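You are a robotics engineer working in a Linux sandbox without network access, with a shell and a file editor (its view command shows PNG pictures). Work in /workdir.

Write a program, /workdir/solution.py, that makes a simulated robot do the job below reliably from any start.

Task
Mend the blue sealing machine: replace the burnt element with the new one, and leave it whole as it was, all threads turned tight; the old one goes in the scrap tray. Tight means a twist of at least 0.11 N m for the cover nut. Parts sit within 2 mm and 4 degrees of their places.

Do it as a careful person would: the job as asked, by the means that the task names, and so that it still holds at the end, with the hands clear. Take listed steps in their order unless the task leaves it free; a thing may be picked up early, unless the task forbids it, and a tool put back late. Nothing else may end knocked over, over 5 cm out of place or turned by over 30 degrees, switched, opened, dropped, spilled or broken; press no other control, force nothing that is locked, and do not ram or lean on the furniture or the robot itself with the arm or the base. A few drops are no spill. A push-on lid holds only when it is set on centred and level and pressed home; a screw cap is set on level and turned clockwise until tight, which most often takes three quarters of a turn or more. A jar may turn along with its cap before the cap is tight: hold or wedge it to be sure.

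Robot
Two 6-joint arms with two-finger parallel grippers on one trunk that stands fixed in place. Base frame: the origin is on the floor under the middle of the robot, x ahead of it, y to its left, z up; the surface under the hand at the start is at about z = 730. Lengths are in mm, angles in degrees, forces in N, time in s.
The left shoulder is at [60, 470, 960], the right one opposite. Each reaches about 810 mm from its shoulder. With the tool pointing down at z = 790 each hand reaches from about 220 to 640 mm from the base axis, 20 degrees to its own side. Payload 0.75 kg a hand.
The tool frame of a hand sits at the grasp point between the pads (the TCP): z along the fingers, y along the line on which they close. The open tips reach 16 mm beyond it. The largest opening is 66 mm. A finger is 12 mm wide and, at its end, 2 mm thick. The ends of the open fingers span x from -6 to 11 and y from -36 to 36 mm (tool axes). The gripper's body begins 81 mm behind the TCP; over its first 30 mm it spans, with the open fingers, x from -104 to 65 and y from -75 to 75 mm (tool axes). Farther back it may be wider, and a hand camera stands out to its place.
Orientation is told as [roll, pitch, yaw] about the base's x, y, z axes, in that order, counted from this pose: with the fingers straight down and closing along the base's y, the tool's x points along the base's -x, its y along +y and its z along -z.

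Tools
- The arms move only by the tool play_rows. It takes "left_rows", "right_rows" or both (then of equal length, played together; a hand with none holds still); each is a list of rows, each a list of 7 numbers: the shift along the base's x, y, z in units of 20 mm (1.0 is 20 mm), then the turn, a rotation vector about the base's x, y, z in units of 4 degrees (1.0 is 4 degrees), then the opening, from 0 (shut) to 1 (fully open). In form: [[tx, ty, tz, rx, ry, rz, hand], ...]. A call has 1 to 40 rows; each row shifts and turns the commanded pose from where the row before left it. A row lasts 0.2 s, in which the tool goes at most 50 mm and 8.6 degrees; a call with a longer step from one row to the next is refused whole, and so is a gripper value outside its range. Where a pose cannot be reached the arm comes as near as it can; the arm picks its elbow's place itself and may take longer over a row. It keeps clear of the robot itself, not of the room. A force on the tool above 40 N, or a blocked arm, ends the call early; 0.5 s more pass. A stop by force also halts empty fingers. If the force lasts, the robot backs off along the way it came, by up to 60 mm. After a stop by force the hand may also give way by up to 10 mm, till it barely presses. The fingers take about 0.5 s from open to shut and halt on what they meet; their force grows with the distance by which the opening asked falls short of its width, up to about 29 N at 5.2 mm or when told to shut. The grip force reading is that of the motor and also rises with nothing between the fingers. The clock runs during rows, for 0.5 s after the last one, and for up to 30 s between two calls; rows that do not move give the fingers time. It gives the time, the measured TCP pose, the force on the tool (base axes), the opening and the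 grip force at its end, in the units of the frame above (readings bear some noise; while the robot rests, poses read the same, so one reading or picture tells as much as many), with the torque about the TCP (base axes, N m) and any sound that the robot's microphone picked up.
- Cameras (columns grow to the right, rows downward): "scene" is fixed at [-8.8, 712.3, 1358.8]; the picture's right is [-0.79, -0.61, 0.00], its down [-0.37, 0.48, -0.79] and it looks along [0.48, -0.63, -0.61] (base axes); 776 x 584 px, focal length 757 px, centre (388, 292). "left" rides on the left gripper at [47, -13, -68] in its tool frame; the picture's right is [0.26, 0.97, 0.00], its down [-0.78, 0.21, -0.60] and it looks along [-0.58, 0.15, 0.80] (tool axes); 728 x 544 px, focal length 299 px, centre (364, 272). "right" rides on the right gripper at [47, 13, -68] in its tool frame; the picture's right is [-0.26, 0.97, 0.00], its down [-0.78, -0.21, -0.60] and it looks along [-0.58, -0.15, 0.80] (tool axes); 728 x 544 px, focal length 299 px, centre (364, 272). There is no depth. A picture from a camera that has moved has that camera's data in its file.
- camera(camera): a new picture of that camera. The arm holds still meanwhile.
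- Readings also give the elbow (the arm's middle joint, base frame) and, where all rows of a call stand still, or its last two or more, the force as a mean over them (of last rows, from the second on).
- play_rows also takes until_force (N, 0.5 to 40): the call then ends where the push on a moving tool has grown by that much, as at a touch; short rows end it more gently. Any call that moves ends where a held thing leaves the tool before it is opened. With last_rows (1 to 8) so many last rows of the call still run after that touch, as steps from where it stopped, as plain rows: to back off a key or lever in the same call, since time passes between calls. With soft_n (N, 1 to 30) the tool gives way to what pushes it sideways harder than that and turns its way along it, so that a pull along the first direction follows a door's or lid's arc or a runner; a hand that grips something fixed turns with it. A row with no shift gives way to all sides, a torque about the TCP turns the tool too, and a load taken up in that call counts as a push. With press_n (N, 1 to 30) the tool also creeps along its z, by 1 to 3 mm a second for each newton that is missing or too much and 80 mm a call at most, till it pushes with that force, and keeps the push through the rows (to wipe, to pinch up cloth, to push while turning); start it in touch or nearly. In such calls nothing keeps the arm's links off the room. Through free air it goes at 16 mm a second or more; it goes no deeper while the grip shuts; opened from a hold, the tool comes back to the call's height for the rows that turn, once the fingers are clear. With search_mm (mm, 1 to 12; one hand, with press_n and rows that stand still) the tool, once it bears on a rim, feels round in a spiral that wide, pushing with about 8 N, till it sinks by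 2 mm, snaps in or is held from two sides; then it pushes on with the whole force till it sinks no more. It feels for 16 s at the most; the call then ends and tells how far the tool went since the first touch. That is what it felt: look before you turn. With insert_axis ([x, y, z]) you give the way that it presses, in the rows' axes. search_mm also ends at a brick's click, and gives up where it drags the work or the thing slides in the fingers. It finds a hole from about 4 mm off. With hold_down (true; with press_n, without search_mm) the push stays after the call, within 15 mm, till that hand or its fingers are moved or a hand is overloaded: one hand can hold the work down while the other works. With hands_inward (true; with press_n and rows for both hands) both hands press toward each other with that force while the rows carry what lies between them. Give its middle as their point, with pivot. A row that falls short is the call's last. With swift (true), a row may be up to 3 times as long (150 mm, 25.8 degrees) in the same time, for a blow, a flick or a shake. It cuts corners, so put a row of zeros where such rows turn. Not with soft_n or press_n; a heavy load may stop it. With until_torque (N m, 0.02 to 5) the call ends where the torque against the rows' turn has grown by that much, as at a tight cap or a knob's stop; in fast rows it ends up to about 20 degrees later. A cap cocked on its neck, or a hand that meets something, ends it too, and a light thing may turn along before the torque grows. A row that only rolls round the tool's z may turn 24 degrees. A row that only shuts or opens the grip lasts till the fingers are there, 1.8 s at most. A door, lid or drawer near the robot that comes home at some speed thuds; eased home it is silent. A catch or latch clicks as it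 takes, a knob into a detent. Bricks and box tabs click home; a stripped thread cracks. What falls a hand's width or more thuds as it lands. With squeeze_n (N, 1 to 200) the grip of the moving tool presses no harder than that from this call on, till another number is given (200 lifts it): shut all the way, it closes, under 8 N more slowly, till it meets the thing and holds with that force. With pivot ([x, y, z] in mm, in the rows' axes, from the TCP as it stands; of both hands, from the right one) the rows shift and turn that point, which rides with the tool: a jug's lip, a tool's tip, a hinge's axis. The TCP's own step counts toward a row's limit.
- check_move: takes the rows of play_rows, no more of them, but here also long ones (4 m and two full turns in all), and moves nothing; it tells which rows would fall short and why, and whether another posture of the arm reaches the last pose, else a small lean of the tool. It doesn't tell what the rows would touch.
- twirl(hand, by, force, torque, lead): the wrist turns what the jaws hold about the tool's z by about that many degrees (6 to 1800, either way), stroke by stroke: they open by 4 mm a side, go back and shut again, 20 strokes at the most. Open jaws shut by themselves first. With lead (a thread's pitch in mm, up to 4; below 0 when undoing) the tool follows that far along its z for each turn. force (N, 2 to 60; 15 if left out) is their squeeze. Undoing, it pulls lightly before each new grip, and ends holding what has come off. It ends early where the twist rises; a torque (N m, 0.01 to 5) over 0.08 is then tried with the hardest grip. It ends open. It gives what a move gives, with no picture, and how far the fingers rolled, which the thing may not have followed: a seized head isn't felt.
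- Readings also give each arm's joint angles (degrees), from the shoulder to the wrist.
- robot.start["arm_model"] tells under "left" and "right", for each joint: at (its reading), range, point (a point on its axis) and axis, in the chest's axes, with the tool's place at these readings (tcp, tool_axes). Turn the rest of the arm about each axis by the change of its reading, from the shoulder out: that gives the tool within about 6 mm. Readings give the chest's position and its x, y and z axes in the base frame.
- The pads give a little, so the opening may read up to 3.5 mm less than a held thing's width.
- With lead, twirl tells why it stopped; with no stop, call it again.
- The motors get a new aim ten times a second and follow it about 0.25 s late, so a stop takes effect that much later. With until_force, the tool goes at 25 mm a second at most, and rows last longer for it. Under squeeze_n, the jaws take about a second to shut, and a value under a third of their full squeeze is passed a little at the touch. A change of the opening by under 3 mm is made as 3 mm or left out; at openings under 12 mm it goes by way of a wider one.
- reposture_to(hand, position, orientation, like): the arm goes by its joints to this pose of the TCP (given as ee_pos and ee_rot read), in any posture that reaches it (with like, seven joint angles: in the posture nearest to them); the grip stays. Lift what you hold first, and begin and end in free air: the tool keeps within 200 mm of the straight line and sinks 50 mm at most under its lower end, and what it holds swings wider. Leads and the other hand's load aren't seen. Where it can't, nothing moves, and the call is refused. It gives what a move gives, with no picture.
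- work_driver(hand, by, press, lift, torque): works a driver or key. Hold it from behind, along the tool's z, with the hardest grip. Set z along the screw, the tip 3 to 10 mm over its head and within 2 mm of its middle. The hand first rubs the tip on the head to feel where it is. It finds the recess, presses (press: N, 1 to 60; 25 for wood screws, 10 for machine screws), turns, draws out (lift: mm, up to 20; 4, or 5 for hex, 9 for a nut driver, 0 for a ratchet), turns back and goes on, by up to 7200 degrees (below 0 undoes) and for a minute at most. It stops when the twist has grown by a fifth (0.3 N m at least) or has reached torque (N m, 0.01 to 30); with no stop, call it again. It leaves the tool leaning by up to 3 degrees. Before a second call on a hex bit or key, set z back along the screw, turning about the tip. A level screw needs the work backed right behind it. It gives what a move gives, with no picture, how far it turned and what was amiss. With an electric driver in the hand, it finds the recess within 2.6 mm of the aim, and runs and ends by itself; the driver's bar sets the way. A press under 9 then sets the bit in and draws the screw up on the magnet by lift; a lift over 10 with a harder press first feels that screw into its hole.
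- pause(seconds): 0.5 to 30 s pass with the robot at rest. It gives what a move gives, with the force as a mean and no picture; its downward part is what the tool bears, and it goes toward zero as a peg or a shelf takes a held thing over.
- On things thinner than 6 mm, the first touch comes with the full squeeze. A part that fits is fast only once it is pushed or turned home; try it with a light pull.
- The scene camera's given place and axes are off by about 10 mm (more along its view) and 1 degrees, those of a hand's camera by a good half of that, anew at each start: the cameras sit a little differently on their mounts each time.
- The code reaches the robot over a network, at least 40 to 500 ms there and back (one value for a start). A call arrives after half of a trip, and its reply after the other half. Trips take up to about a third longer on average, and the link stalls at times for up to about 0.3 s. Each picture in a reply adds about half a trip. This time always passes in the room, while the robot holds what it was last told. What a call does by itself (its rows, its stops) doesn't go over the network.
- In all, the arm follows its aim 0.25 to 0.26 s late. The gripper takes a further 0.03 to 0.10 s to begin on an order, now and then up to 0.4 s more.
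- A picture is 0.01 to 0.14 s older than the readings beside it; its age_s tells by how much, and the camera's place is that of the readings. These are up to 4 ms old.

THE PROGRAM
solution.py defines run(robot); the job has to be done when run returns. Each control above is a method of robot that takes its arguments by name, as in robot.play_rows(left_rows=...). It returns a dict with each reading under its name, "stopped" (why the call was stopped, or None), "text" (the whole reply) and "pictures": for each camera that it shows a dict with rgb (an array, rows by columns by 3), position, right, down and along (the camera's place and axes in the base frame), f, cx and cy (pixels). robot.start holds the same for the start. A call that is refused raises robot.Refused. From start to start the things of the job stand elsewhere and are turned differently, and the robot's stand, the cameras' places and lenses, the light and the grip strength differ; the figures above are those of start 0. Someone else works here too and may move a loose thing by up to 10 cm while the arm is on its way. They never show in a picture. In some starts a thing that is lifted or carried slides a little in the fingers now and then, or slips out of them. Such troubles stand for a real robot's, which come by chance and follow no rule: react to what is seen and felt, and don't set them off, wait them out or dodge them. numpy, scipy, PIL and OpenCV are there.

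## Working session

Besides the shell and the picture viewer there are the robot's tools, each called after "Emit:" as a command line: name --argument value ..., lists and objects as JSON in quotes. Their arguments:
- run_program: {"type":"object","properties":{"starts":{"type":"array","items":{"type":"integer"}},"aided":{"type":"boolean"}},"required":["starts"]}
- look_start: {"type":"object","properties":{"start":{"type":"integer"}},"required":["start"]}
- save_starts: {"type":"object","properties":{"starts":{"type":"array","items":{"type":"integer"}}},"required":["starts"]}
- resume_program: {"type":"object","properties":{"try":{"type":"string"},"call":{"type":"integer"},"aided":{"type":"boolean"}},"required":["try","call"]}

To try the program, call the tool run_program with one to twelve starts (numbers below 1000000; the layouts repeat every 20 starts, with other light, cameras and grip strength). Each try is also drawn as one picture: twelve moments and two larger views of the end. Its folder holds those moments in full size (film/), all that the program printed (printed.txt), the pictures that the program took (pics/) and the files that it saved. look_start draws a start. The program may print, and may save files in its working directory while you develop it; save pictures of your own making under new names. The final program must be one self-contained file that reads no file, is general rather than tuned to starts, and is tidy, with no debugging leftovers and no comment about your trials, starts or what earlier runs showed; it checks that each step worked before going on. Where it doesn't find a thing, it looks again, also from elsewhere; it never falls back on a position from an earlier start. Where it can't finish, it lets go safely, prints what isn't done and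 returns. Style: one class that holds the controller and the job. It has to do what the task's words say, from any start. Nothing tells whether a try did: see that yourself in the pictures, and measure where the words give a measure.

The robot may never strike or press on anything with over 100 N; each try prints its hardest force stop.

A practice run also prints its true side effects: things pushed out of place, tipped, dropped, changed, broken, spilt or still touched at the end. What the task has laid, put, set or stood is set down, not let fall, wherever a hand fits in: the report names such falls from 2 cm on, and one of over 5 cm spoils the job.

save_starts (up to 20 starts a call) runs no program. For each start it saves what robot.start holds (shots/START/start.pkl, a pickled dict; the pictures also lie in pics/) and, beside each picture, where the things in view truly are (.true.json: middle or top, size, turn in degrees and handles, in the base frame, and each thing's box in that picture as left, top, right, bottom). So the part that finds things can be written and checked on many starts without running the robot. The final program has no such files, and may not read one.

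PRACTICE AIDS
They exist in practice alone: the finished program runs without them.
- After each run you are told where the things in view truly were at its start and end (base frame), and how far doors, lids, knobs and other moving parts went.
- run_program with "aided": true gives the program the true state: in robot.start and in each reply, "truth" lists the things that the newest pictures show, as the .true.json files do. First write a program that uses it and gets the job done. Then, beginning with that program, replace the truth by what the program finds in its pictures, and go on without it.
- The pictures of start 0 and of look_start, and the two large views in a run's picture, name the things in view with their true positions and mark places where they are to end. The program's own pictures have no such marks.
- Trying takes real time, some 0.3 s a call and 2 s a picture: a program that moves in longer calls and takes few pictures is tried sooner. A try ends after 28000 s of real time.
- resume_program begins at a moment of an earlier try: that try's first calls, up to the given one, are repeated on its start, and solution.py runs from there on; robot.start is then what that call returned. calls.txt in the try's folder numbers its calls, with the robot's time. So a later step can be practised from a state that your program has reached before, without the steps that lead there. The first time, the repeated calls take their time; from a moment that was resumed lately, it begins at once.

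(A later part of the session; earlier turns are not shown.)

```bash
cd /workdir; sed -n 1,420p dev/job.py
```

```text
class Mender:
    """Replaces the sealer's element with one arm, guided by that arm's hand camera.

    Poses form a tree: each body has a pose in its carrier, which is the board, the sealer or the tool.
    """

    def __init__(self, robot):
        self.robot = robot
        self.now = dict(robot.start)
        self.opening = 66.0
        self.offsets = np.zeros(6)
        self.gains = np.ones(3, np.float32)
        self.level = np.eye(4)
        self.poses = {"board": np.eye(4), "sealer": np.eye(4)}
        self.carriers = {"sealer": "board", "camera": "tool", **dict.fromkeys(FINGERS, "tool")}
        for name in (*NUTS, *CAPS, "cover", "old"):
            self.poses[name], self.carriers[name] = HOMES[name], "sealer"

    # ---- where things are ----

    def layout(self, steps=None):
        """The poses of the tool and of all bodies in the board's frame, each after its trial step."""
        steps = steps or {}
        local = {name: pose @ nudge(steps[name]) if name in steps else pose for name, pose in self.poses.items()}
        tool = self.forward(self.angles + self.offsets + steps.get("joints", 0))[0]
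        placed = {"board": np.eye(4), "tool": inverse(local["board"]) @ tool}
        for name, carrier in self.carriers.items():
            placed[name] = placed[carrier] @ local[name]
        return placed

    def where(self, name):
        return self.layout()[name]

    def attach(self, name, carrier, pose=None):
        pose = self.where(name) if pose is None else pose
        self.poses[name], self.carriers[name] = inverse(self.where(carrier)) @ pose, carrier

    def bodies(self):
        return [name for name in self.carriers if name != "camera"]

    def holding(self):
        return next((name for name in HOMES if self.carriers.get(name) == "tool"), None)

    def over(self, point, yaw=0.0):
        """The tool pointing down at a point of the sealer's frame."""
        return self.where("sealer") @ upright(point, yaw)

    # ---- the arm ----

    def use_hand(self, hand):
        self.hand, self.spin = hand, 1 if hand == "left" else -1
        model = self.robot.start["arm_model"][hand]
        chest = np.array(self.robot.start["chest position"])
        self.rest = np.array(model["at"])[JOINTS]
        self.pivots = np.array(model["point"])[JOINTS] + chest
        self.axes = unit(np.array(model["axis"])[JOINTS])
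        self.home = frame(model["tcp"] + chest, Rotation.from_matrix(np.array(model["tool_axes"]).T).as_matrix())
        mount = Rotation.from_euler("ZYX", (90 - 14.85 * self.spin, 0, -36.62), degrees=True)
        self.poses["camera"] = frame((47.5, -12.5 * self.spin, -68), mount.as_matrix())
        self.read()
        self.aim, self.lag = self.angles + SAG, STILL

    def forward(self, angles):
        """The tool's pose in the base frame at these joint angles, and the joints' axes and pivots."""
        pose, axes, pivots = np.eye(4), [], []
        for axis, pivot, rotation in zip(self.axes, self.pivots, turn(self.axes * (angles - self.rest)[:, None])):
            axes.append(pose[:3, :3] @ axis)
            pivots.append(apply(pose, pivot))
            pose = pose @ frame(pivot - rotation @ pivot, rotation)
        return pose @ self.home, np.array(axes), np.array(pivots)

    def jacobian(self, angles):
        pose, axes, pivots = self.forward(angles)
        return np.vstack([np.radians(np.cross(axes, pose[:3, 3] - pivots).T), axes.T])

    def solve(self, pose, angles):
        for _ in range(60):
            change = np.linalg.solve(self.jacobian(angles), gap(self.forward(angles)[0], pose))
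            angles = angles + change * min(1, 15 / max(np.abs(change).max(), 1e-9))
            if np.abs(change).max() < 1e-4:
                return angles
        raise RuntimeError("a pose is out of reach")

    def angles_for(self, pose, near):
        """The joint readings at which the tool truly has this pose on the board."""
        angles = self.solve(self.poses["board"] @ pose, near + self.offsets) - self.offsets
        return angles - WRIST * 360 * np.round(angles[5] / 360)

    def radius(self, places):
        """Level distance of places on the board from the shoulder."""
        return np.linalg.norm(places[..., :2] - apply(inverse(self.poses["board"]), self.pivots[0])[:2], axis=-1)

    def within_reach(self, pose):
        shoulder = apply(inverse(self.poses["board"]), self.pivots[0])
        radius = self.radius(pose[:3, 3])
        return frame((pose[:3, 3] - shoulder) * (1, 1, 0) * (np.clip(radius, *REACH) / radius - 1)) @ pose

    def sense(self, reading):
        return self.now[f"{self.hand}_{reading}"]

    def read(self):
        axes = Rotation.from_euler("xyz", self.sense("ee_rot"), degrees=True).as_matrix() @ DOWN
        self.angles = self.solve(frame(self.sense("ee_pos"), axes), np.array(self.sense("joint angles"))[JOINTS])
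        for finger, side in FINGERS.items():
            self.poses[finger] = frame((0, side * self.sense("width") / 2, 0))

    def steer(self, aims, rest=2, **options):
        """Commands these joint angles, a row each; tells why the robot stopped, if it did."""
        poses = [self.forward(aim)[0] for aim in [self.aim, *aims]]
        steps = [gap(a, b) for a, b in zip(poses, poses[1:])] + [STILL] * rest
        rows = [[*(step / (20, 20, 20, 4, 4, 4)).tolist(), self.opening / 66] for step in steps]
        bias, self.aim = self.aim - self.angles - self.lag, [self.aim, *aims][-1]
        for first in range(0, len(rows), 40):
            self.now.update(self.robot.play_rows(**{self.hand + "_rows": rows[first:first + 40]}, **options))
            self.read()
            if self.now["stopped"]:
                self.aim, bias = self.angles, SAG
                break
        self.lag = np.clip(self.aim - self.angles - bias, -FRICTION, FRICTION)
        return self.now["stopped"]

    def follow(self, path, **options):
        """Drives the joints along a path, leading each one by its dead band."""
        bias, lag, aims = self.aim - self.angles - self.lag, self.lag, []
        for last, angles in zip([self.angles, *path], path):
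            change = angles - last
            lag = lag + (np.sign(change) * FRICTION - lag) * np.minimum(np.abs(change) / 0.06, 1)
            aims.append(angles + bias + lag)
        stopped = self.steer(aims, **options)
        if not stopped:
            self.lag = np.clip(lag + path[-1] - self.angles, -FRICTION, FRICTION)
        return stopped

    def path_through(self, poses, pace):
        """Joint angles for straight moves of the tool through poses, at most about pace mm a row."""
        path, start = [self.angles], self.where("tool")
        for pose in poses:
            first = end = path[-1]
            for share in (0.25, 0.5, 0.75, 1.0):
                end = self.angles_for(between(start, pose, share), end)
            if abs(end[5]) > 172:
                end[5] = np.sign(end[5]) * 172
            step = gap(start, pose)
            swing = abs(end[0] - first[0]) + abs(end[5] - first[5]) + np.linalg.norm(step[3:5])
            count = int(np.ceil(1.4 * max(np.linalg.norm(step[:3]) / pace, swing / 6.5, 0.1)))
            for t in np.arange(1, count + 1) / count:
                share = t - np.sin(2 * np.pi * t) / (4 * np.pi)
                angles = self.angles_for(between(start, pose, share), path[-1])
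                path.append(np.r_[angles[:5], first[5] + share * (end[5] - first[5])])
            start = pose
        return path[1:]

    def move(self, *poses, pace=25.0):
        """A move through free air."""
        stopped = self.follow(self.path_through(poses, pace))
        self.aim = self.angles + SAG + np.clip(self.aim - self.angles - SAG, -FRICTION - 0.2, FRICTION + 0.2)
        if stopped:
            raise RuntimeError(f"a move was stopped: {stopped}")

    def reach(self, pose, pace=3.0, **options):
        """A move that may meet something: the soft joints then press by what is left of the way."""
        return self.follow(self.path_through([pose], pace), **options)

    def press(self, force):
        """Leads the joints so that the tool pushes down with about this force; 0 lets it rest."""
        lead = self.jacobian(self.angles)[2] * -force * np.degrees(1) ** 2 / 1000 / STIFFNESS
        return self.steer([self.angles + SAG + lead])

    def roll(self, by, pace=22.0, **options):
        """Turns the wrist alone; above 0 is anticlockwise from above."""
        count = int(np.ceil(abs(by) / pace))
        return self.steer([self.aim + WRIST * self.spin * by * (k + 1) / count for k in range(count)], **options)

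    def settle(self, pose, within=0.6, height=1.0, tries=6):
        for _ in range(tries):
            miss = gap(self.where("tool"), pose)
            if np.linalg.norm(miss[:2]) < within and abs(miss[2]) < height and np.abs(miss[3:]).max() < within:
                return
            self.move(pose)

    def travel(self, pose, opening=None):
        """Goes up, across above everything on the board, and down to a pose."""
        start = self.where("tool")
        if np.linalg.norm(gap(start, pose) * (1, 1, 0, 1, 1, 1)) < 12 and opening is None:
            return self.move(pose)
        up, across = (raised(end, max(TRAVEL_Z - end[2, 3], 0)) for end in (start, pose))
        if opening is not None and opening != self.opening:
            if start[2, 3] < TRAVEL_Z - 15:
                self.move(up)
            self.opening = opening
        self.move(up, across, pose)

    def grip(self, opening, squeeze=None):
        self.opening = opening
        self.steer([], rest=3, **({"squeeze_n": squeeze} if squeeze else {}))

    def clearance(self, pose, opening, but):
        """The least distance between the hand at a pose and the bodies round it."""
        finger = finger_points() + (0, opening / 2, 0)
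        points, layout = apply(pose, np.vstack([PALM, finger, finger * (1, -1, 1)])), self.layout()
        return min((apply(inverse(layout[name]), points) @ shape["planes"][:, :3].T + shape["planes"][:, 3]).max(1).min()
                   for name in self.bodies() if name != but and self.carriers[name] != "tool"
                   for shape in SHAPES[kind(name)] if shape["hides"])

    # ---- seeing ----

    def picture(self, camera=None):
        camera = camera or self.hand
        return self.as_view(self.robot.camera(camera=camera)["pictures"][camera])

    def as_view(self, picture):
        axes = Rotation.from_matrix(np.array([picture[key] for key in ("right", "down", "along")]).T).as_matrix()
        rgb = picture["rgb"].astype(np.float32) * self.gains
        return {"rgb": rgb, "soft": cv2.GaussianBlur(rgb, (0, 0), 1.2), "pose": frame(picture["position"], axes),
                "f": picture["f"], "centre": np.array([picture["cx"], picture["cy"]]) - 0.5,
                "size": np.array(rgb.shape[1::-1])}

    def owner(self, name, doubts):
        """The doubted pose that a body's outline tells about, if any."""
        if name in doubts:
            return name
        if name in FINGERS:
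            return "camera" if "camera" in doubts else None
        return "sealer" if self.carriers[name] == "sealer" and "sealer" in doubts else None

    def shapes(self, name, wanted):
        """A body's shapes; those whose outlines are not wanted, or are covered, only hide others."""
        mounted = {part for part, carrier in self.carriers.items() if carrier == "sealer"}
        if name != "sealer" and name not in mounted:
            mounted = set()
        return [shape if wanted and not mounted.intersection(shape["under"]) else {**shape, "colour": None}
                for shape in SHAPES[kind(name)]]

    def fit_view(self, view, doubts, covariance=None, reaches=(6, 4, 3)):
        """Steps for the doubted poses that fit a hand picture, their covariance, and the share of outline found."""
        names = self.bodies()
        owners = [self.owner(name, doubts) for name in names]
        bodies = [self.shapes(name, owner) for name, owner in zip(names, owners)]

        def poses(x, which=names):
            layout = self.layout(dict(zip(doubts, x.reshape(-1, 6))))
            back = inverse(layout["camera"])
            return [back @ layout[name] for name in which]

        start = np.zeros((len(doubts), 6))
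        for index, name in enumerate(doubts):
            if name in names:
                placed = poses(start)
                scene = [(shape, pose) for body, pose in zip(bodies, placed) for shape in body]
                own = [(shape, pose) for body, pose, owner in zip(bodies, placed, owners) if owner == name
                       for shape in body if shape["colour"]]
                start[index] = best_step(view, own, scene, placed[names.index(name)], doubts[name])
        if covariance is None:
            covariance = np.diag(np.maximum(np.ravel(list(doubts.values())), 1e-3) ** 2)
        x, covariance, lengths = fit(view, bodies, poses, start.ravel(), covariance, reaches)
        shares = {}
        for name in doubts:
            expected, found = lengths[[owner == name for owner in owners]].sum(0)
            shares[name] = found / max(expected, 40 if name == "sealer" else 12)
        self.debug(view, doubts, bodies, poses(x), x, covariance, shares, lengths)
        return dict(zip(doubts, x.reshape(-1, 6))), covariance, shares

    def debug(self, *arguments):
        pass

    def look(self, name="sealer", doubt=None, view=None):
        """Corrects the poses of the sealer and of one body from a hand picture; tells whether that body shows."""
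        doubts = {"board": LEVEL, "sealer": SLID}
        if name != "sealer" or doubt:
            doubts[name] = doubt or (HELD if self.carriers[name] == "tool" else LOOSE)[kind(name)]
        self.poses["board"] = self.level
        steps, _, shares = self.fit_view(view or self.picture(), doubts)
        self.shown = {body for body, share in shares.items() if share > 0.45}
        for body in self.shown | ({"board"} if self.shown else set()):
            self.poses[body] = self.poses[body] @ nudge(steps[body])
        return name in self.shown

    def spacing(self, places, but):
        """Level distance of places from the nearest of the other things."""
        layout, points = self.layout(), np.dstack([places, np.zeros(places.shape[:2])])
        return np.min([(np.abs(apply(inverse(layout[name]), points)[..., :2]) - FOOTPRINTS[kind(name)]).max(-1)
                       for name in self.bodies() if name not in but and self.carriers[name] != "tool"], axis=0)

    def match(self, view, marks, places, height, yaws):
        layout = self.layout()
        screens = [(shape, inverse(layout["camera"]) @ layout[finger]) for finger in FINGERS for shape in SHAPES[finger]]
        return match_marks(view, layout["camera"], marks, places, height, yaws, screens)

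    def spot(self, name, view, centre, radius):
        """The best match of a loose thing round a place, as its score and its pose."""
        places = grid_around(centre, radius, 2.0 if name in ELEMENTS or kind(name) in ("nut", "cap") else 3.0)
        yaws = [0] if kind(name) in ("nut", "cap") else np.arange(-90, 90, 2)
        if name == "sealer":
            yaws = yaw_of(self.where(name)) + np.arange(-44, 45, 2)
        riders = [other for other in self.carriers if name == "sealer" and self.carriers[other] == name]
        vacant = self.spacing(places, (name, "tray", *riders)) > 0 if name != "sealer" else 1
        best = (0.0, None)
        for height in (0, 14) if name == "new" else (0,):
            scores = self.match(view, MARKS[kind(name)], places, height, yaws) * vacant
            k, i, j = np.unravel_index(np.argmax(scores), scores.shape)
            if scores[k, i, j] > best[0]:
                best = (scores[k, i, j], flat((*places[i, j], height), yaws[k]))
        self.debug_spot(name, view, best)
        return best

    def debug_spot(self, *arguments):
        pass

    def view_from(self, place, height):
        """A picture with open fingers from above a place on the board."""
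        self.travel(self.within_reach(upright((place[0] + 10, place[1], height), yaw_of(self.where("sealer")))), 66.0)
        return self.picture()

    def lookouts(self):
        return apply(self.where("sealer"), [(x, y, 0) for x, y in LOOKOUTS])

    def locate(self, name):
        """Finds a loose thing: first where it was, then all over the board."""
        if name in self.carriers:
            pose = self.where(name)
            if self.look(name, view=self.view_from(pose[:3, 3], TRAVEL_Z if name != "tray" else 190)):
                return
        places = [self.where(name)[:3, 3]] if name in self.carriers else []
        for place in [*places, *self.lookouts()]:
            view = self.view_from(place, 220)
            score, pose = self.spot(name, view, self.where("tool")[:3, 3], 260)
            if score > 0.5:
                view = self.view_from(pose[:3, 3], 190 if name in ("sealer", "tray") else TRAVEL_Z)
                score, pose = self.spot(name, view, pose[:3, 3], 60)
            if score > 0.6:
                self.attach(name, "board", pose)
                if self.look(name, view=view):
                    return
        raise RuntimeError(f"the {name} was not found")

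    def find_room(self, name):
        """A bare place on the board where a part can be set down and taken up again."""
        half, yaw = np.array(FOOTPRINTS[kind(name)]), yaw_of(self.where("sealer"))
        x, y = half + (10, 10) if name == "cover" else (22, 26)
        marks = [("wood", dots(np.linspace(-x, x, 9), np.linspace(-y, y, 13), 0))]
        lookouts = self.lookouts()[1 if name == "cover" else 0:]
        for lookout in lookouts[self.radius(lookouts) < REACH[1]]:
            view = self.view_from(lookout, 220)
            self.look(view=view)
            places = grid_around(lookout, 150, 3.0)
            good = self.match(view, marks, places, 0, [yaw])[0] > 0.93
            good &= (self.radius(places) > REACH[0]) & (self.radius(places) < REACH[1])
            room = np.min([self.spacing(places + apply(flat((0, 0, 0), yaw), corner)[:2], [name])
                           for corner in rim(*half, 0)], axis=0)
            good &= room > 20
            nearest = np.argsort(np.linalg.norm(places[good] - lookout[:2], axis=1))
            for place in places[good][nearest]:
                pose = flat((*place, 0), yaw)
                if self.clearance(self.grasps(name, pose)[0], GRIPS[kind(name)][2], name) > 8:
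                    return pose
        raise RuntimeError(f"there is no room for the {name}")

    def sight_sealer(self, view, centre, radius):
        """A rough pose of the whole sealer in the base frame, or None."""
        places, yaws = grid_around(centre, radius, 4.0), np.arange(0, 360, 3)
        scores = match_marks(view, view["pose"], MARKS["whole sealer"], places, BOARD_Z, yaws)
        k, i, j = np.unravel_index(np.argmax(scores), scores.shape)
        return scores[k, i, j], flat((*places[i, j], BOARD_Z), yaws[k])

    def calibrate(self):
        """Finds the sealer, and learns the joints' offsets and the camera's mount from several looks at it."""
        score, self.poses["board"] = self.sight_sealer(self.picture("scene"), (400, 0), 400)
        hand, idle = ("left", "right") if self.poses["board"][1, 3] > 0 else ("right", "left")
        self.use_hand(idle)
        self.move(inverse(self.poses["board"]) @ upright((330, 470 * self.spin, 1040)))
        self.use_hand(hand)
        self.move(upright((0, 0, 210), 0 if abs(yaw_of(self.poses["board"])) < 90 else 180))
        view = self.picture()
        score, self.poses["board"] = self.sight_sealer(view, self.poses["board"][:3, 3], 100)
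        tool = inverse(self.poses["camera"])
        fingers = [(SHAPES[finger][0], tool @ self.poses[finger]) for finger in FINGERS]
        step = best_step(view, fingers, [], tool, (4, 4, 8, 0, 0, 0))
        self.poses["camera"] = nudge(-step) @ self.poses["camera"]
        doubts = {"joints": (1.5, 1.5, 1.5, 3, 3, 3), "camera": (4, 4, 6, 0.4, 0.4, 0.4),
                  "board": (25, 25, 5, 0.3, 0.3, 5), "cover": (0.7, 0.7, 0, 0, 0, 0.4), "sealer": STILL}
        covariance = np.diag(np.maximum(np.ravel(list(doubts.values())), 1e-3) ** 2)
        reaches = (30, 24, 16, 10, 6, 4, 3)
        for stand in (None, (0, 0, 150, 0, 66), (0, -20, 150, 80, 30), (-10, 0, 150, 170, 50), (0, 40, 140, -90, 20),
                      (-50, 110, 160, -40, 66), (-50, -90, 160, 20, 40), (0, 0, 130, 0, 66)):
            if stand:
                before, self.opening = self.angles, stand[4]
                self.move(upright(stand[:3], stand[3]))
                covariance[:6, :6] += np.eye(6) * (0.02 + 0.006 * np.abs(self.angles - before)[:5].max()) ** 2
                view, reaches = self.picture(), (16, 10, 6, 4, 3, 3)
            steps, covariance, shares = self.fit_view(view, doubts, covariance, reaches)
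            self.offsets = self.offsets + steps.pop("joints")
            for name, step in steps.items():
                self.poses[name] = self.poses[name] @ nudge(step)
            if not stand:
                beside = apply(inverse(self.where("camera")), dots((-70, -60, 80, 90), range(-60, 160, 10), 0))
                wood = np.median(pixels_at(view["soft"], project(view, beside)[None])[0], axis=0)
                self.gains = (WOOD / wood / np.mean(WOOD / wood)).astype(np.float32)
        self.level = self.poses["board"]

    # ---- handling parts ----

    def grasps(self, name, pose):
        """The tool poses that grip a part lying at this pose, the handiest first."""
        point = GRIPS[kind(name)][0]
        if kind(name) in ("nut", "cap"):
            yaw = yaw_of(self.where("sealer"))
            return [upright(apply(pose, point), yaw + extra) for extra in (0, -90, 90, -45, 45, 180)]
        return [flat(pose[:3, 3], yaw_of(pose) + extra) @ upright(point, -90) for extra in (0, 180)]

    def best_grasp(self, name, pose):
        """Which grasp to use: the first that has room and keeps the wrist off its stops."""
        def merit(grasp):
            wrist = self.angles_for(grasp, self.angles * (1 - WRIST))[5]
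            return min(self.clearance(grasp, GRIPS[kind(name)][2], name), 2.5) - 100 * (abs(wrist) > 165)
        return int(np.argmax([merit(grasp) for grasp in self.grasps(name, pose)]))

    def pick(self, name):
        _, width, opening = GRIPS[kind(name)]
```

```bash
cd /workdir; sed -n 420,560p dev/job.py
```

```text
        _, width, opening = GRIPS[kind(name)]
        mounted = self.carriers[name] == "sealer"
        self.locate("sealer" if mounted else name)
        which = self.best_grasp(name, self.where(name))

        def grasp():
            return self.grasps(name, self.where(name))[which]

        self.travel(raised(grasp(), 25), opening)
        for height in (14, 0):
            if not self.look("sealer" if mounted else name):
                raise RuntimeError(f"the {name} is not where it was")
            self.settle(raised(grasp(), height), within=0.8 if height else 1.2, tries=3)
        self.look("sealer" if mounted else name)
        pose = self.where(name)
        self.grip(0, 200)
        if not width - 3.5 < self.sense("width") < width + 1.5:
            raise RuntimeError(f"the fingers missed the {name}")
        tool = self.where("tool")
        self.attach(name, "tool", flat(pose[:3, 3], yaw_of(tool) + (0 if kind(name) in ("nut", "cap") else 90)))
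        self.poses[name][1, 3] = 0
        self.move(*(raised(tool, height) for height in (4, 9, 16)), pace=3)
        self.check_hold()

    def check_hold(self):
        name = self.holding()
        if name and self.sense("width") < GRIPS[kind(name)][1] - 4:
            self.attach(name, "board", flat(self.where(name)[:3, 3] * (1, 1, 0), yaw_of(self.where(name))))
            raise RuntimeError(f"the {name} slipped out of the fingers")

    def carrying(self, name, pose):
        """The tool pose that brings the held part to a pose."""
        return pose @ inverse(self.poses[name])

    def put(self, name, pose):
        tool = self.carrying(name, pose)
        tool = raised(tool, max(pose[2, 3] + TIP - tool[2, 3], 0))
        self.travel(raised(tool, 10))
        self.settle(raised(tool, 6), within=2, height=1.5, tries=2)
        self.check_hold()
        self.reach(raised(tool, -2))
        if gap(tool, self.where("tool"))[2] > 4:
            raise RuntimeError(f"something is in the way of the {name}")
        self.release(name, "board", pose)

    def release(self, name, carrier, pose):
        self.press(0)
        self.grip(GRIPS[kind(name)][2])
        self.attach(name, carrier, pose)
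        self.move(raised(self.where("tool"), 22), pace=8)

    def park(self, name):
        room = self.find_room(name)
        self.pick(name)
        self.put(name, room)
        self.look(name)

    def scrap(self):
        self.locate("tray")
        self.pick("old")
        self.put("old", self.where("tray") @ frame((0, 0, 4)))
        self.locate("old")

    def seat_pose(self, name, height, shift=(0, 0)):
        """The tool pose that holds a part over its place on the sealer, its underside at a height."""
        yaw = -90 if name == "cap 1" else 0
        return self.carrying(name, self.where("sealer") @ flat((*(HOMES[name][:2, 3] + shift), height), yaw))

    def on_sealer(self, name):
        return inverse(self.where("sealer")) @ self.where(name)

    def insert(self, name):
        entry, seat = SEATS[kind(name)]
        self.travel(self.seat_pose(name, entry + 30, (-60, 0) if name == "cover" else (0, 0)))
        self.look(name)
        for attempt in range(8):
            self.settle(self.seat_pose(name, entry + 6), within=1.5, height=2, tries=2)
            self.look(name)
            self.settle(self.seat_pose(name, entry + 2.5), within=0.5, height=1.2, tries=5)
            self.look(name)
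            log("   before", gap(HOMES[name], self.on_sealer(name)))
            self.reach(self.seat_pose(name, entry - 4), pace=1.5)
            self.look(name)
            log("   after", gap(HOMES[name], self.on_sealer(name)))
            if self.on_sealer(name)[2, 3] < entry - 2:
                self.reach(self.seat_pose(name, seat - 1.5), pace=1.5)
                self.look(name)
                log("   down", gap(HOMES[name], self.on_sealer(name)))
                return
            self.press(0)
        raise RuntimeError(f"the {name} does not go on")

    # ---- the nuts ----

    def nut_rise(self, name):
        return self.poses[name][2, 3] - PLATE

    def nut_grasp(self, name, wrist=None):
        """The tool on a nut's axis, its tips clear of the ridge, at a wrist angle or square to the sealer."""
        pose = self.over((*HOMES[name][:2, 3], max(RIDGE_TOP + 1.3, self.poses[name][2, 3] + 6) + TIP))
        if wrist is None:
            return pose
        return pose @ flat((0, 0, 0), self.spin * (self.angles_for(pose, self.angles * (1 - WRIST))[5] - wrist))

    def check_nut(self, name):
        """Looks at a nut between the open fingers, and so at how high it stands."""
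        self.roll(self.spin * (self.angles_for(self.nut_grasp(name), self.angles)[5] - self.angles[5]))
        self.look(name, (0, 0, 1, 0, 0, 0))

    def stroke(self, name, way, squeeze, press):
        start = -165 * way * self.spin
        self.roll(self.spin * (start - self.angles[5]))
        self.settle(self.nut_grasp(name, start), tries=4)
        self.grip(0, squeeze)
        self.press(press)
        self.roll(330 * way)
        self.press(0)
        self.grip(30)

    def unscrew(self, name):
        self.locate("sealer")
        self.travel(raised(self.nut_grasp(name), 15), 34.0)
        self.look()
        self.settle(raised(self.nut_grasp(name), -4), tries=4)
        self.grip(0, 200)
        self.roll(60, pace=6)
        self.grip(26)
        self.move(self.nut_grasp(name))
        self.grip(30)
        for count in range(1, 11):
            self.stroke(name, 1, 8, 5)
            self.check_nut(name)
            if count >= 7 and self.nut_rise(name) > THREAD - 1:
                return
        raise RuntimeError(f"the {name} does not come loose")
```

```bash
cd /workdir; cat dev/debug.py dev/m2.py dev/m3.py dev/lk.py; ls runs; nproc; free -g
```

```text
import os as _os
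import pickle as _pickle
import traceback as _traceback
from PIL import Image as _Image
np.set_printoptions(precision=2, suppress=True, linewidth=200)
_log = None


def log(*a):
    global _log
    _log = _log or open("log.txt", "w", buffering=1)
    print(*a, file=_log)


class Counted:
    def __init__(self, robot, calls=0):
        self._robot, self.calls, self.start, self.Refused = robot, calls, robot.start, robot.Refused
        self.truth = {}

    def __getattr__(self, name):
        def call(**k):
            self.calls += 1
            reply = getattr(self._robot, name)(**k)
            if reply.get("truth"):
                self.truth = reply["truth"]
            skip = ("stops so far", "t:", "left_", "right_", "chest", "left joints", "right joints")
            text = " | ".join(l for l in reply["text"].split("\n") if l.strip() and not l.startswith(skip))
            if text and name != "camera":
                log(f"   [{self.calls}] {text[:300]}")
            return reply
        return call


def draw(view, bodies, placed, scale=2):
    image = cv2.resize(view["rgb"], None, fx=scale, fy=scale, interpolation=cv2.INTER_CUBIC).clip(0, 255).astype(np.uint8)
    scene = [(s, p) for b, p in zip(bodies, placed) for s in b]
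    for shape, pose in scene:
        if shape["colour"]:
            for p in outline(view, shape, pose, scene)[1]:
                cv2.circle(image, tuple(np.rint(((p + .5) * scale - .5) * 16).astype(int)), 10, (0, 255, 0), -1, cv2.LINE_AA, 4)
    return image


class Dev(Mender):
    shots = 0
    trace = False

    def __init__(self, robot, state=None):
        if state is None:
            super().__init__(Counted(robot))
        else:
            d = _pickle.load(open("/workdir/runs/" + state + ".pkl", "rb"))
            self.__dict__.update(d["state"])
            self.robot = Counted(robot, d.get("calls", 0))
            Dev.shots = d.get("shots", 0)

    def truth(self, name):
        return [t["centre"] + [t["yaw"], t["tilt"]] for t in self.robot.truth if name in t["name"] and "yaw" in t and "centre" in t]

    def say(self, tag=""):
        tool = self.where("tool")
        rel = inverse(self.where("sealer")) @ tool
        log(f"{tag} [{self.robot.calls}] t={self.now['t']} p={rel[:3, 3]} yaw={yaw_of(rel):.1f} tilt={np.degrees(rel[:2, 2])} F={self.sense('contact_force')} M={self.sense('moment')} w={self.sense('width')} g={self.sense('gripper_force')} lag={self.aim - self.angles - SAG}")

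    def steer(self, aims, rest=2, **options):
        stopped = super().steer(aims, rest, **options)
        if "sealer" in self.poses and hasattr(self, "angles"):
            self.say("      .")
        return stopped

    def state(self):
        state = {k: v for k, v in self.__dict__.items() if k not in ("robot", "now")}
        state["now"] = {k: v for k, v in self.now.items() if k not in ("pictures", "truth")}
        return state

    def dump(self, name, **more):
        _pickle.dump({"state": self.state(), "calls": self.robot.calls, "shots": Dev.shots, **more}, open(name + ".pkl", "wb"))

    def checkpoint(self, name):
        self.dump(name)
        log("== checkpoint", name, self.robot.calls, self.now["t"])

    def keep(self, view, **more):
        Dev.shots += 1
        slim = {k: v for k, v in view.items() if k not in ("rgb", "soft")}
        jpg = cv2.imencode(".jpg", view["rgb"].clip(0, 255).astype(np.uint8), [cv2.IMWRITE_JPEG_QUALITY, 96, cv2.IMWRITE_JPEG_SAMPLING_FACTOR, cv2.IMWRITE_JPEG_SAMPLING_FACTOR_444])[1]
        self.dump(f"look{Dev.shots:03d}", view=slim, jpg=jpg, truth=self.robot.truth, **more)

    def debug(self, view, doubts, bodies, placed, x, covariance, shares, lengths):
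        self.keep(view, doubts=doubts, x=x, placed=placed)
        steps = x.reshape(-1, 6)
        log(f"look {Dev.shots} [{self.robot.calls}]", " ".join(f"{n}:{shares[n]:.2f}{s[np.array(doubts[n]) > 0]}" for n, s in zip(doubts, steps)), f"len={lengths[:, 0].sum():.0f}")

    def debug_spot(self, name, view, best):
        self.keep(view, spot=(name, best))
        log(f"spot {Dev.shots} [{self.robot.calls}] {name} {best[0]:.2f}", best[1] is not None and (best[1][:3, 3], yaw_of(best[1])))

    def do(self, steps):
        for step, *arguments in steps:
            tag = "_".join([step, *arguments]).replace(" ", "")
            log("== step", tag)
            try:
                getattr(self, step)(*arguments)
            except Exception as error:
                log(_traceback.format_exc())
                print("FAILED", tag, repr(error))
                return False
            self.checkpoint(tag)
        return True
def run(robot):
    m=Dev(robot)
    m.do([("calibrate",),("locate","tray"),("locate","new"),("unscrew","nut 0"),("park","nut 0"),("unscrew","nut 1"),("park","nut 1"),("park","cover"),("park","cap 0"),("park","cap 1"),("scrap",)])
class X(Dev):
    def fit_new(m):
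        m.poses["new"]=flat((-115,110,14))
        m.pick("new"); m.look("new"); m.insert("new"); log(m.truth("new el"),m.truth("blue"))
        m.release("new","sealer",m.where("sealer")@HOMES["new"]); m.look()
        m.look("new",(0.4,0.4,1,1,0,0.2),view=m.view_from(m.where("sealer")[:3,3],140)); log(m.truth("new el"),m.truth("blue"))
    def fit_cap(m,name):
        m.pick(name); m.look(name); m.insert(name); log(m.truth("terminal"),m.truth("blue"))
        for f in (6,10,14,18,24,30):
            m.press(f); m.look(name); log("   press",f,gap(HOMES[name],m.on_sealer(name)),m.truth("terminal"))
        m.release(name,"sealer",m.where("sealer")@HOMES[name]); m.look(name,(0.3,0.3,2,0,0,0)); log(m.truth("terminal"),m.truth("blue"))
    def fit_cover(m):
        name="cover"
        m.pick(name); m.look(name); m.insert(name); log(m.truth("non-st"),m.truth("blue"))
        m.release(name,"sealer",m.where("sealer")@HOMES[name])
        m.look(name,(1,1,1,0.5,0.5,0.6),view=m.view_from(m.where("sealer")[:3,3],140)); log(m.truth("non-st"),m.truth("blue"))
    def fit_nut(m,name):
        m.pick(name); m.look(name); m.insert(name); log(m.truth("cover nut"),m.truth("blue"))
        m.press(0); m.grip(30); m.attach(name,"sealer",m.where("sealer")@raised(HOMES[name],THREAD))
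        m.check_nut(name); log(m.truth("cover nut"),m.truth("blue"))
    def spin(m,name,n="5"):
        pass
    def down(m,name):
        for k in range(6):
            m.stroke(name,-1,8,6); m.check_nut(name); log("   rise",m.nut_rise(name),m.truth("cover nut"),m.truth("blue"))
def run(robot):
    m=X(robot,'013_start7/scrap')
    m.do([("fit_new",),("fit_cap","cap 0"),("fit_cap","cap 1"),("fit_cover",),("fit_nut","nut 0"),("down","nut 0")])
# offline helper: load looks, redraw, refit
import sys, pickle, glob
for _f in ('vis','model','job','debug'): exec(open(f'/workdir/dev/{_f}.py').read())
from PIL import Image
def log(*a): print(*a)
def load(run,k):
    run=glob.glob(f'/workdir/runs/{run}')[0]
    d=pickle.load(open(f'{run}/look{k:03d}.pkl','rb'))
    rgb=cv2.imdecode(d['jpg'],1).astype(np.float32); d['view'].update(rgb=rgb,soft=cv2.GaussianBlur(rgb,(0,0),1.2))
    m=Mender.__new__(Mender); m.__dict__.update(d['state']); d['m']=m
    return d
def render(d,scale=1):
    m=d['m']
    if 'spot' in d:
        name,(score,pose)=d['spot']
        im=draw(d['view'],[SHAPES[kind(name)]],[inverse(m.where('camera'))@pose],scale) if pose is not None else draw(d['view'],[],[],scale)
    else:
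        im=draw(d['view'],[m.shapes(n,m.owner(n,d['doubts'])) for n in m.bodies()],d['placed'],scale)
    cv2.putText(im,str(d['shots']),(8,im.shape[0]-10),0,.8,(255,255,0),2)
    return im
def save(ims,cols,f='/tmp/a.png',sc=1):
    ims=[cv2.resize(i,None,fx=sc,fy=sc,interpolation=cv2.INTER_AREA) for i in ims] if sc!=1 else ims
    h=max(i.shape[0] for i in ims);w=max(i.shape[1] for i in ims)
    W=np.zeros((h*((len(ims)+cols-1)//cols),w*cols,3),np.uint8)
    for j,i in enumerate(ims): W[j//cols*h:j//cols*h+i.shape[0],j%cols*w:j%cols*w+i.shape[1]]=i
    Image.fromarray(W).save(f)
if __name__=='__main__':
    # lk.py cols scale [crop=x0,y0,x1,y1] run:k,k,k ...
    cols,sc=int(sys.argv[1]),float(sys.argv[2]); ims=[]; crop=None
    for a in sys.argv[3:]:
        if a.startswith('crop='): crop=list(map(int,a[5:].split(','))); continue
        run,ks=a.split(':')
        for k in ks.split(','):
            s=max(1,int(np.ceil(sc))); d=load(run,int(k)); im=render(d,s)
            if crop: im=im[crop[1]*s:crop[3]*s,crop[0]*s:crop[2]*s].copy(); cv2.putText(im,k,(8,im.shape[0]-10),0,.8,(255,255,0),2)
            ims.append(im)
    save(ims,cols,sc=sc/s)
002_start1
003_start0
003_start4
003_start7
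004_start0
005_start0
006_start0
006_start5
007_start0
008_start0
009_start0
009_start12
009_start16
009_start3
009_start7
009_start8
010_start0
011_start0
012_start0
013_start12
013_start7
014_start7
2
               total        used        free      shared  buff/cache   available
Mem:               3           0           3           0           0           3
Swap:              0           0           0
```

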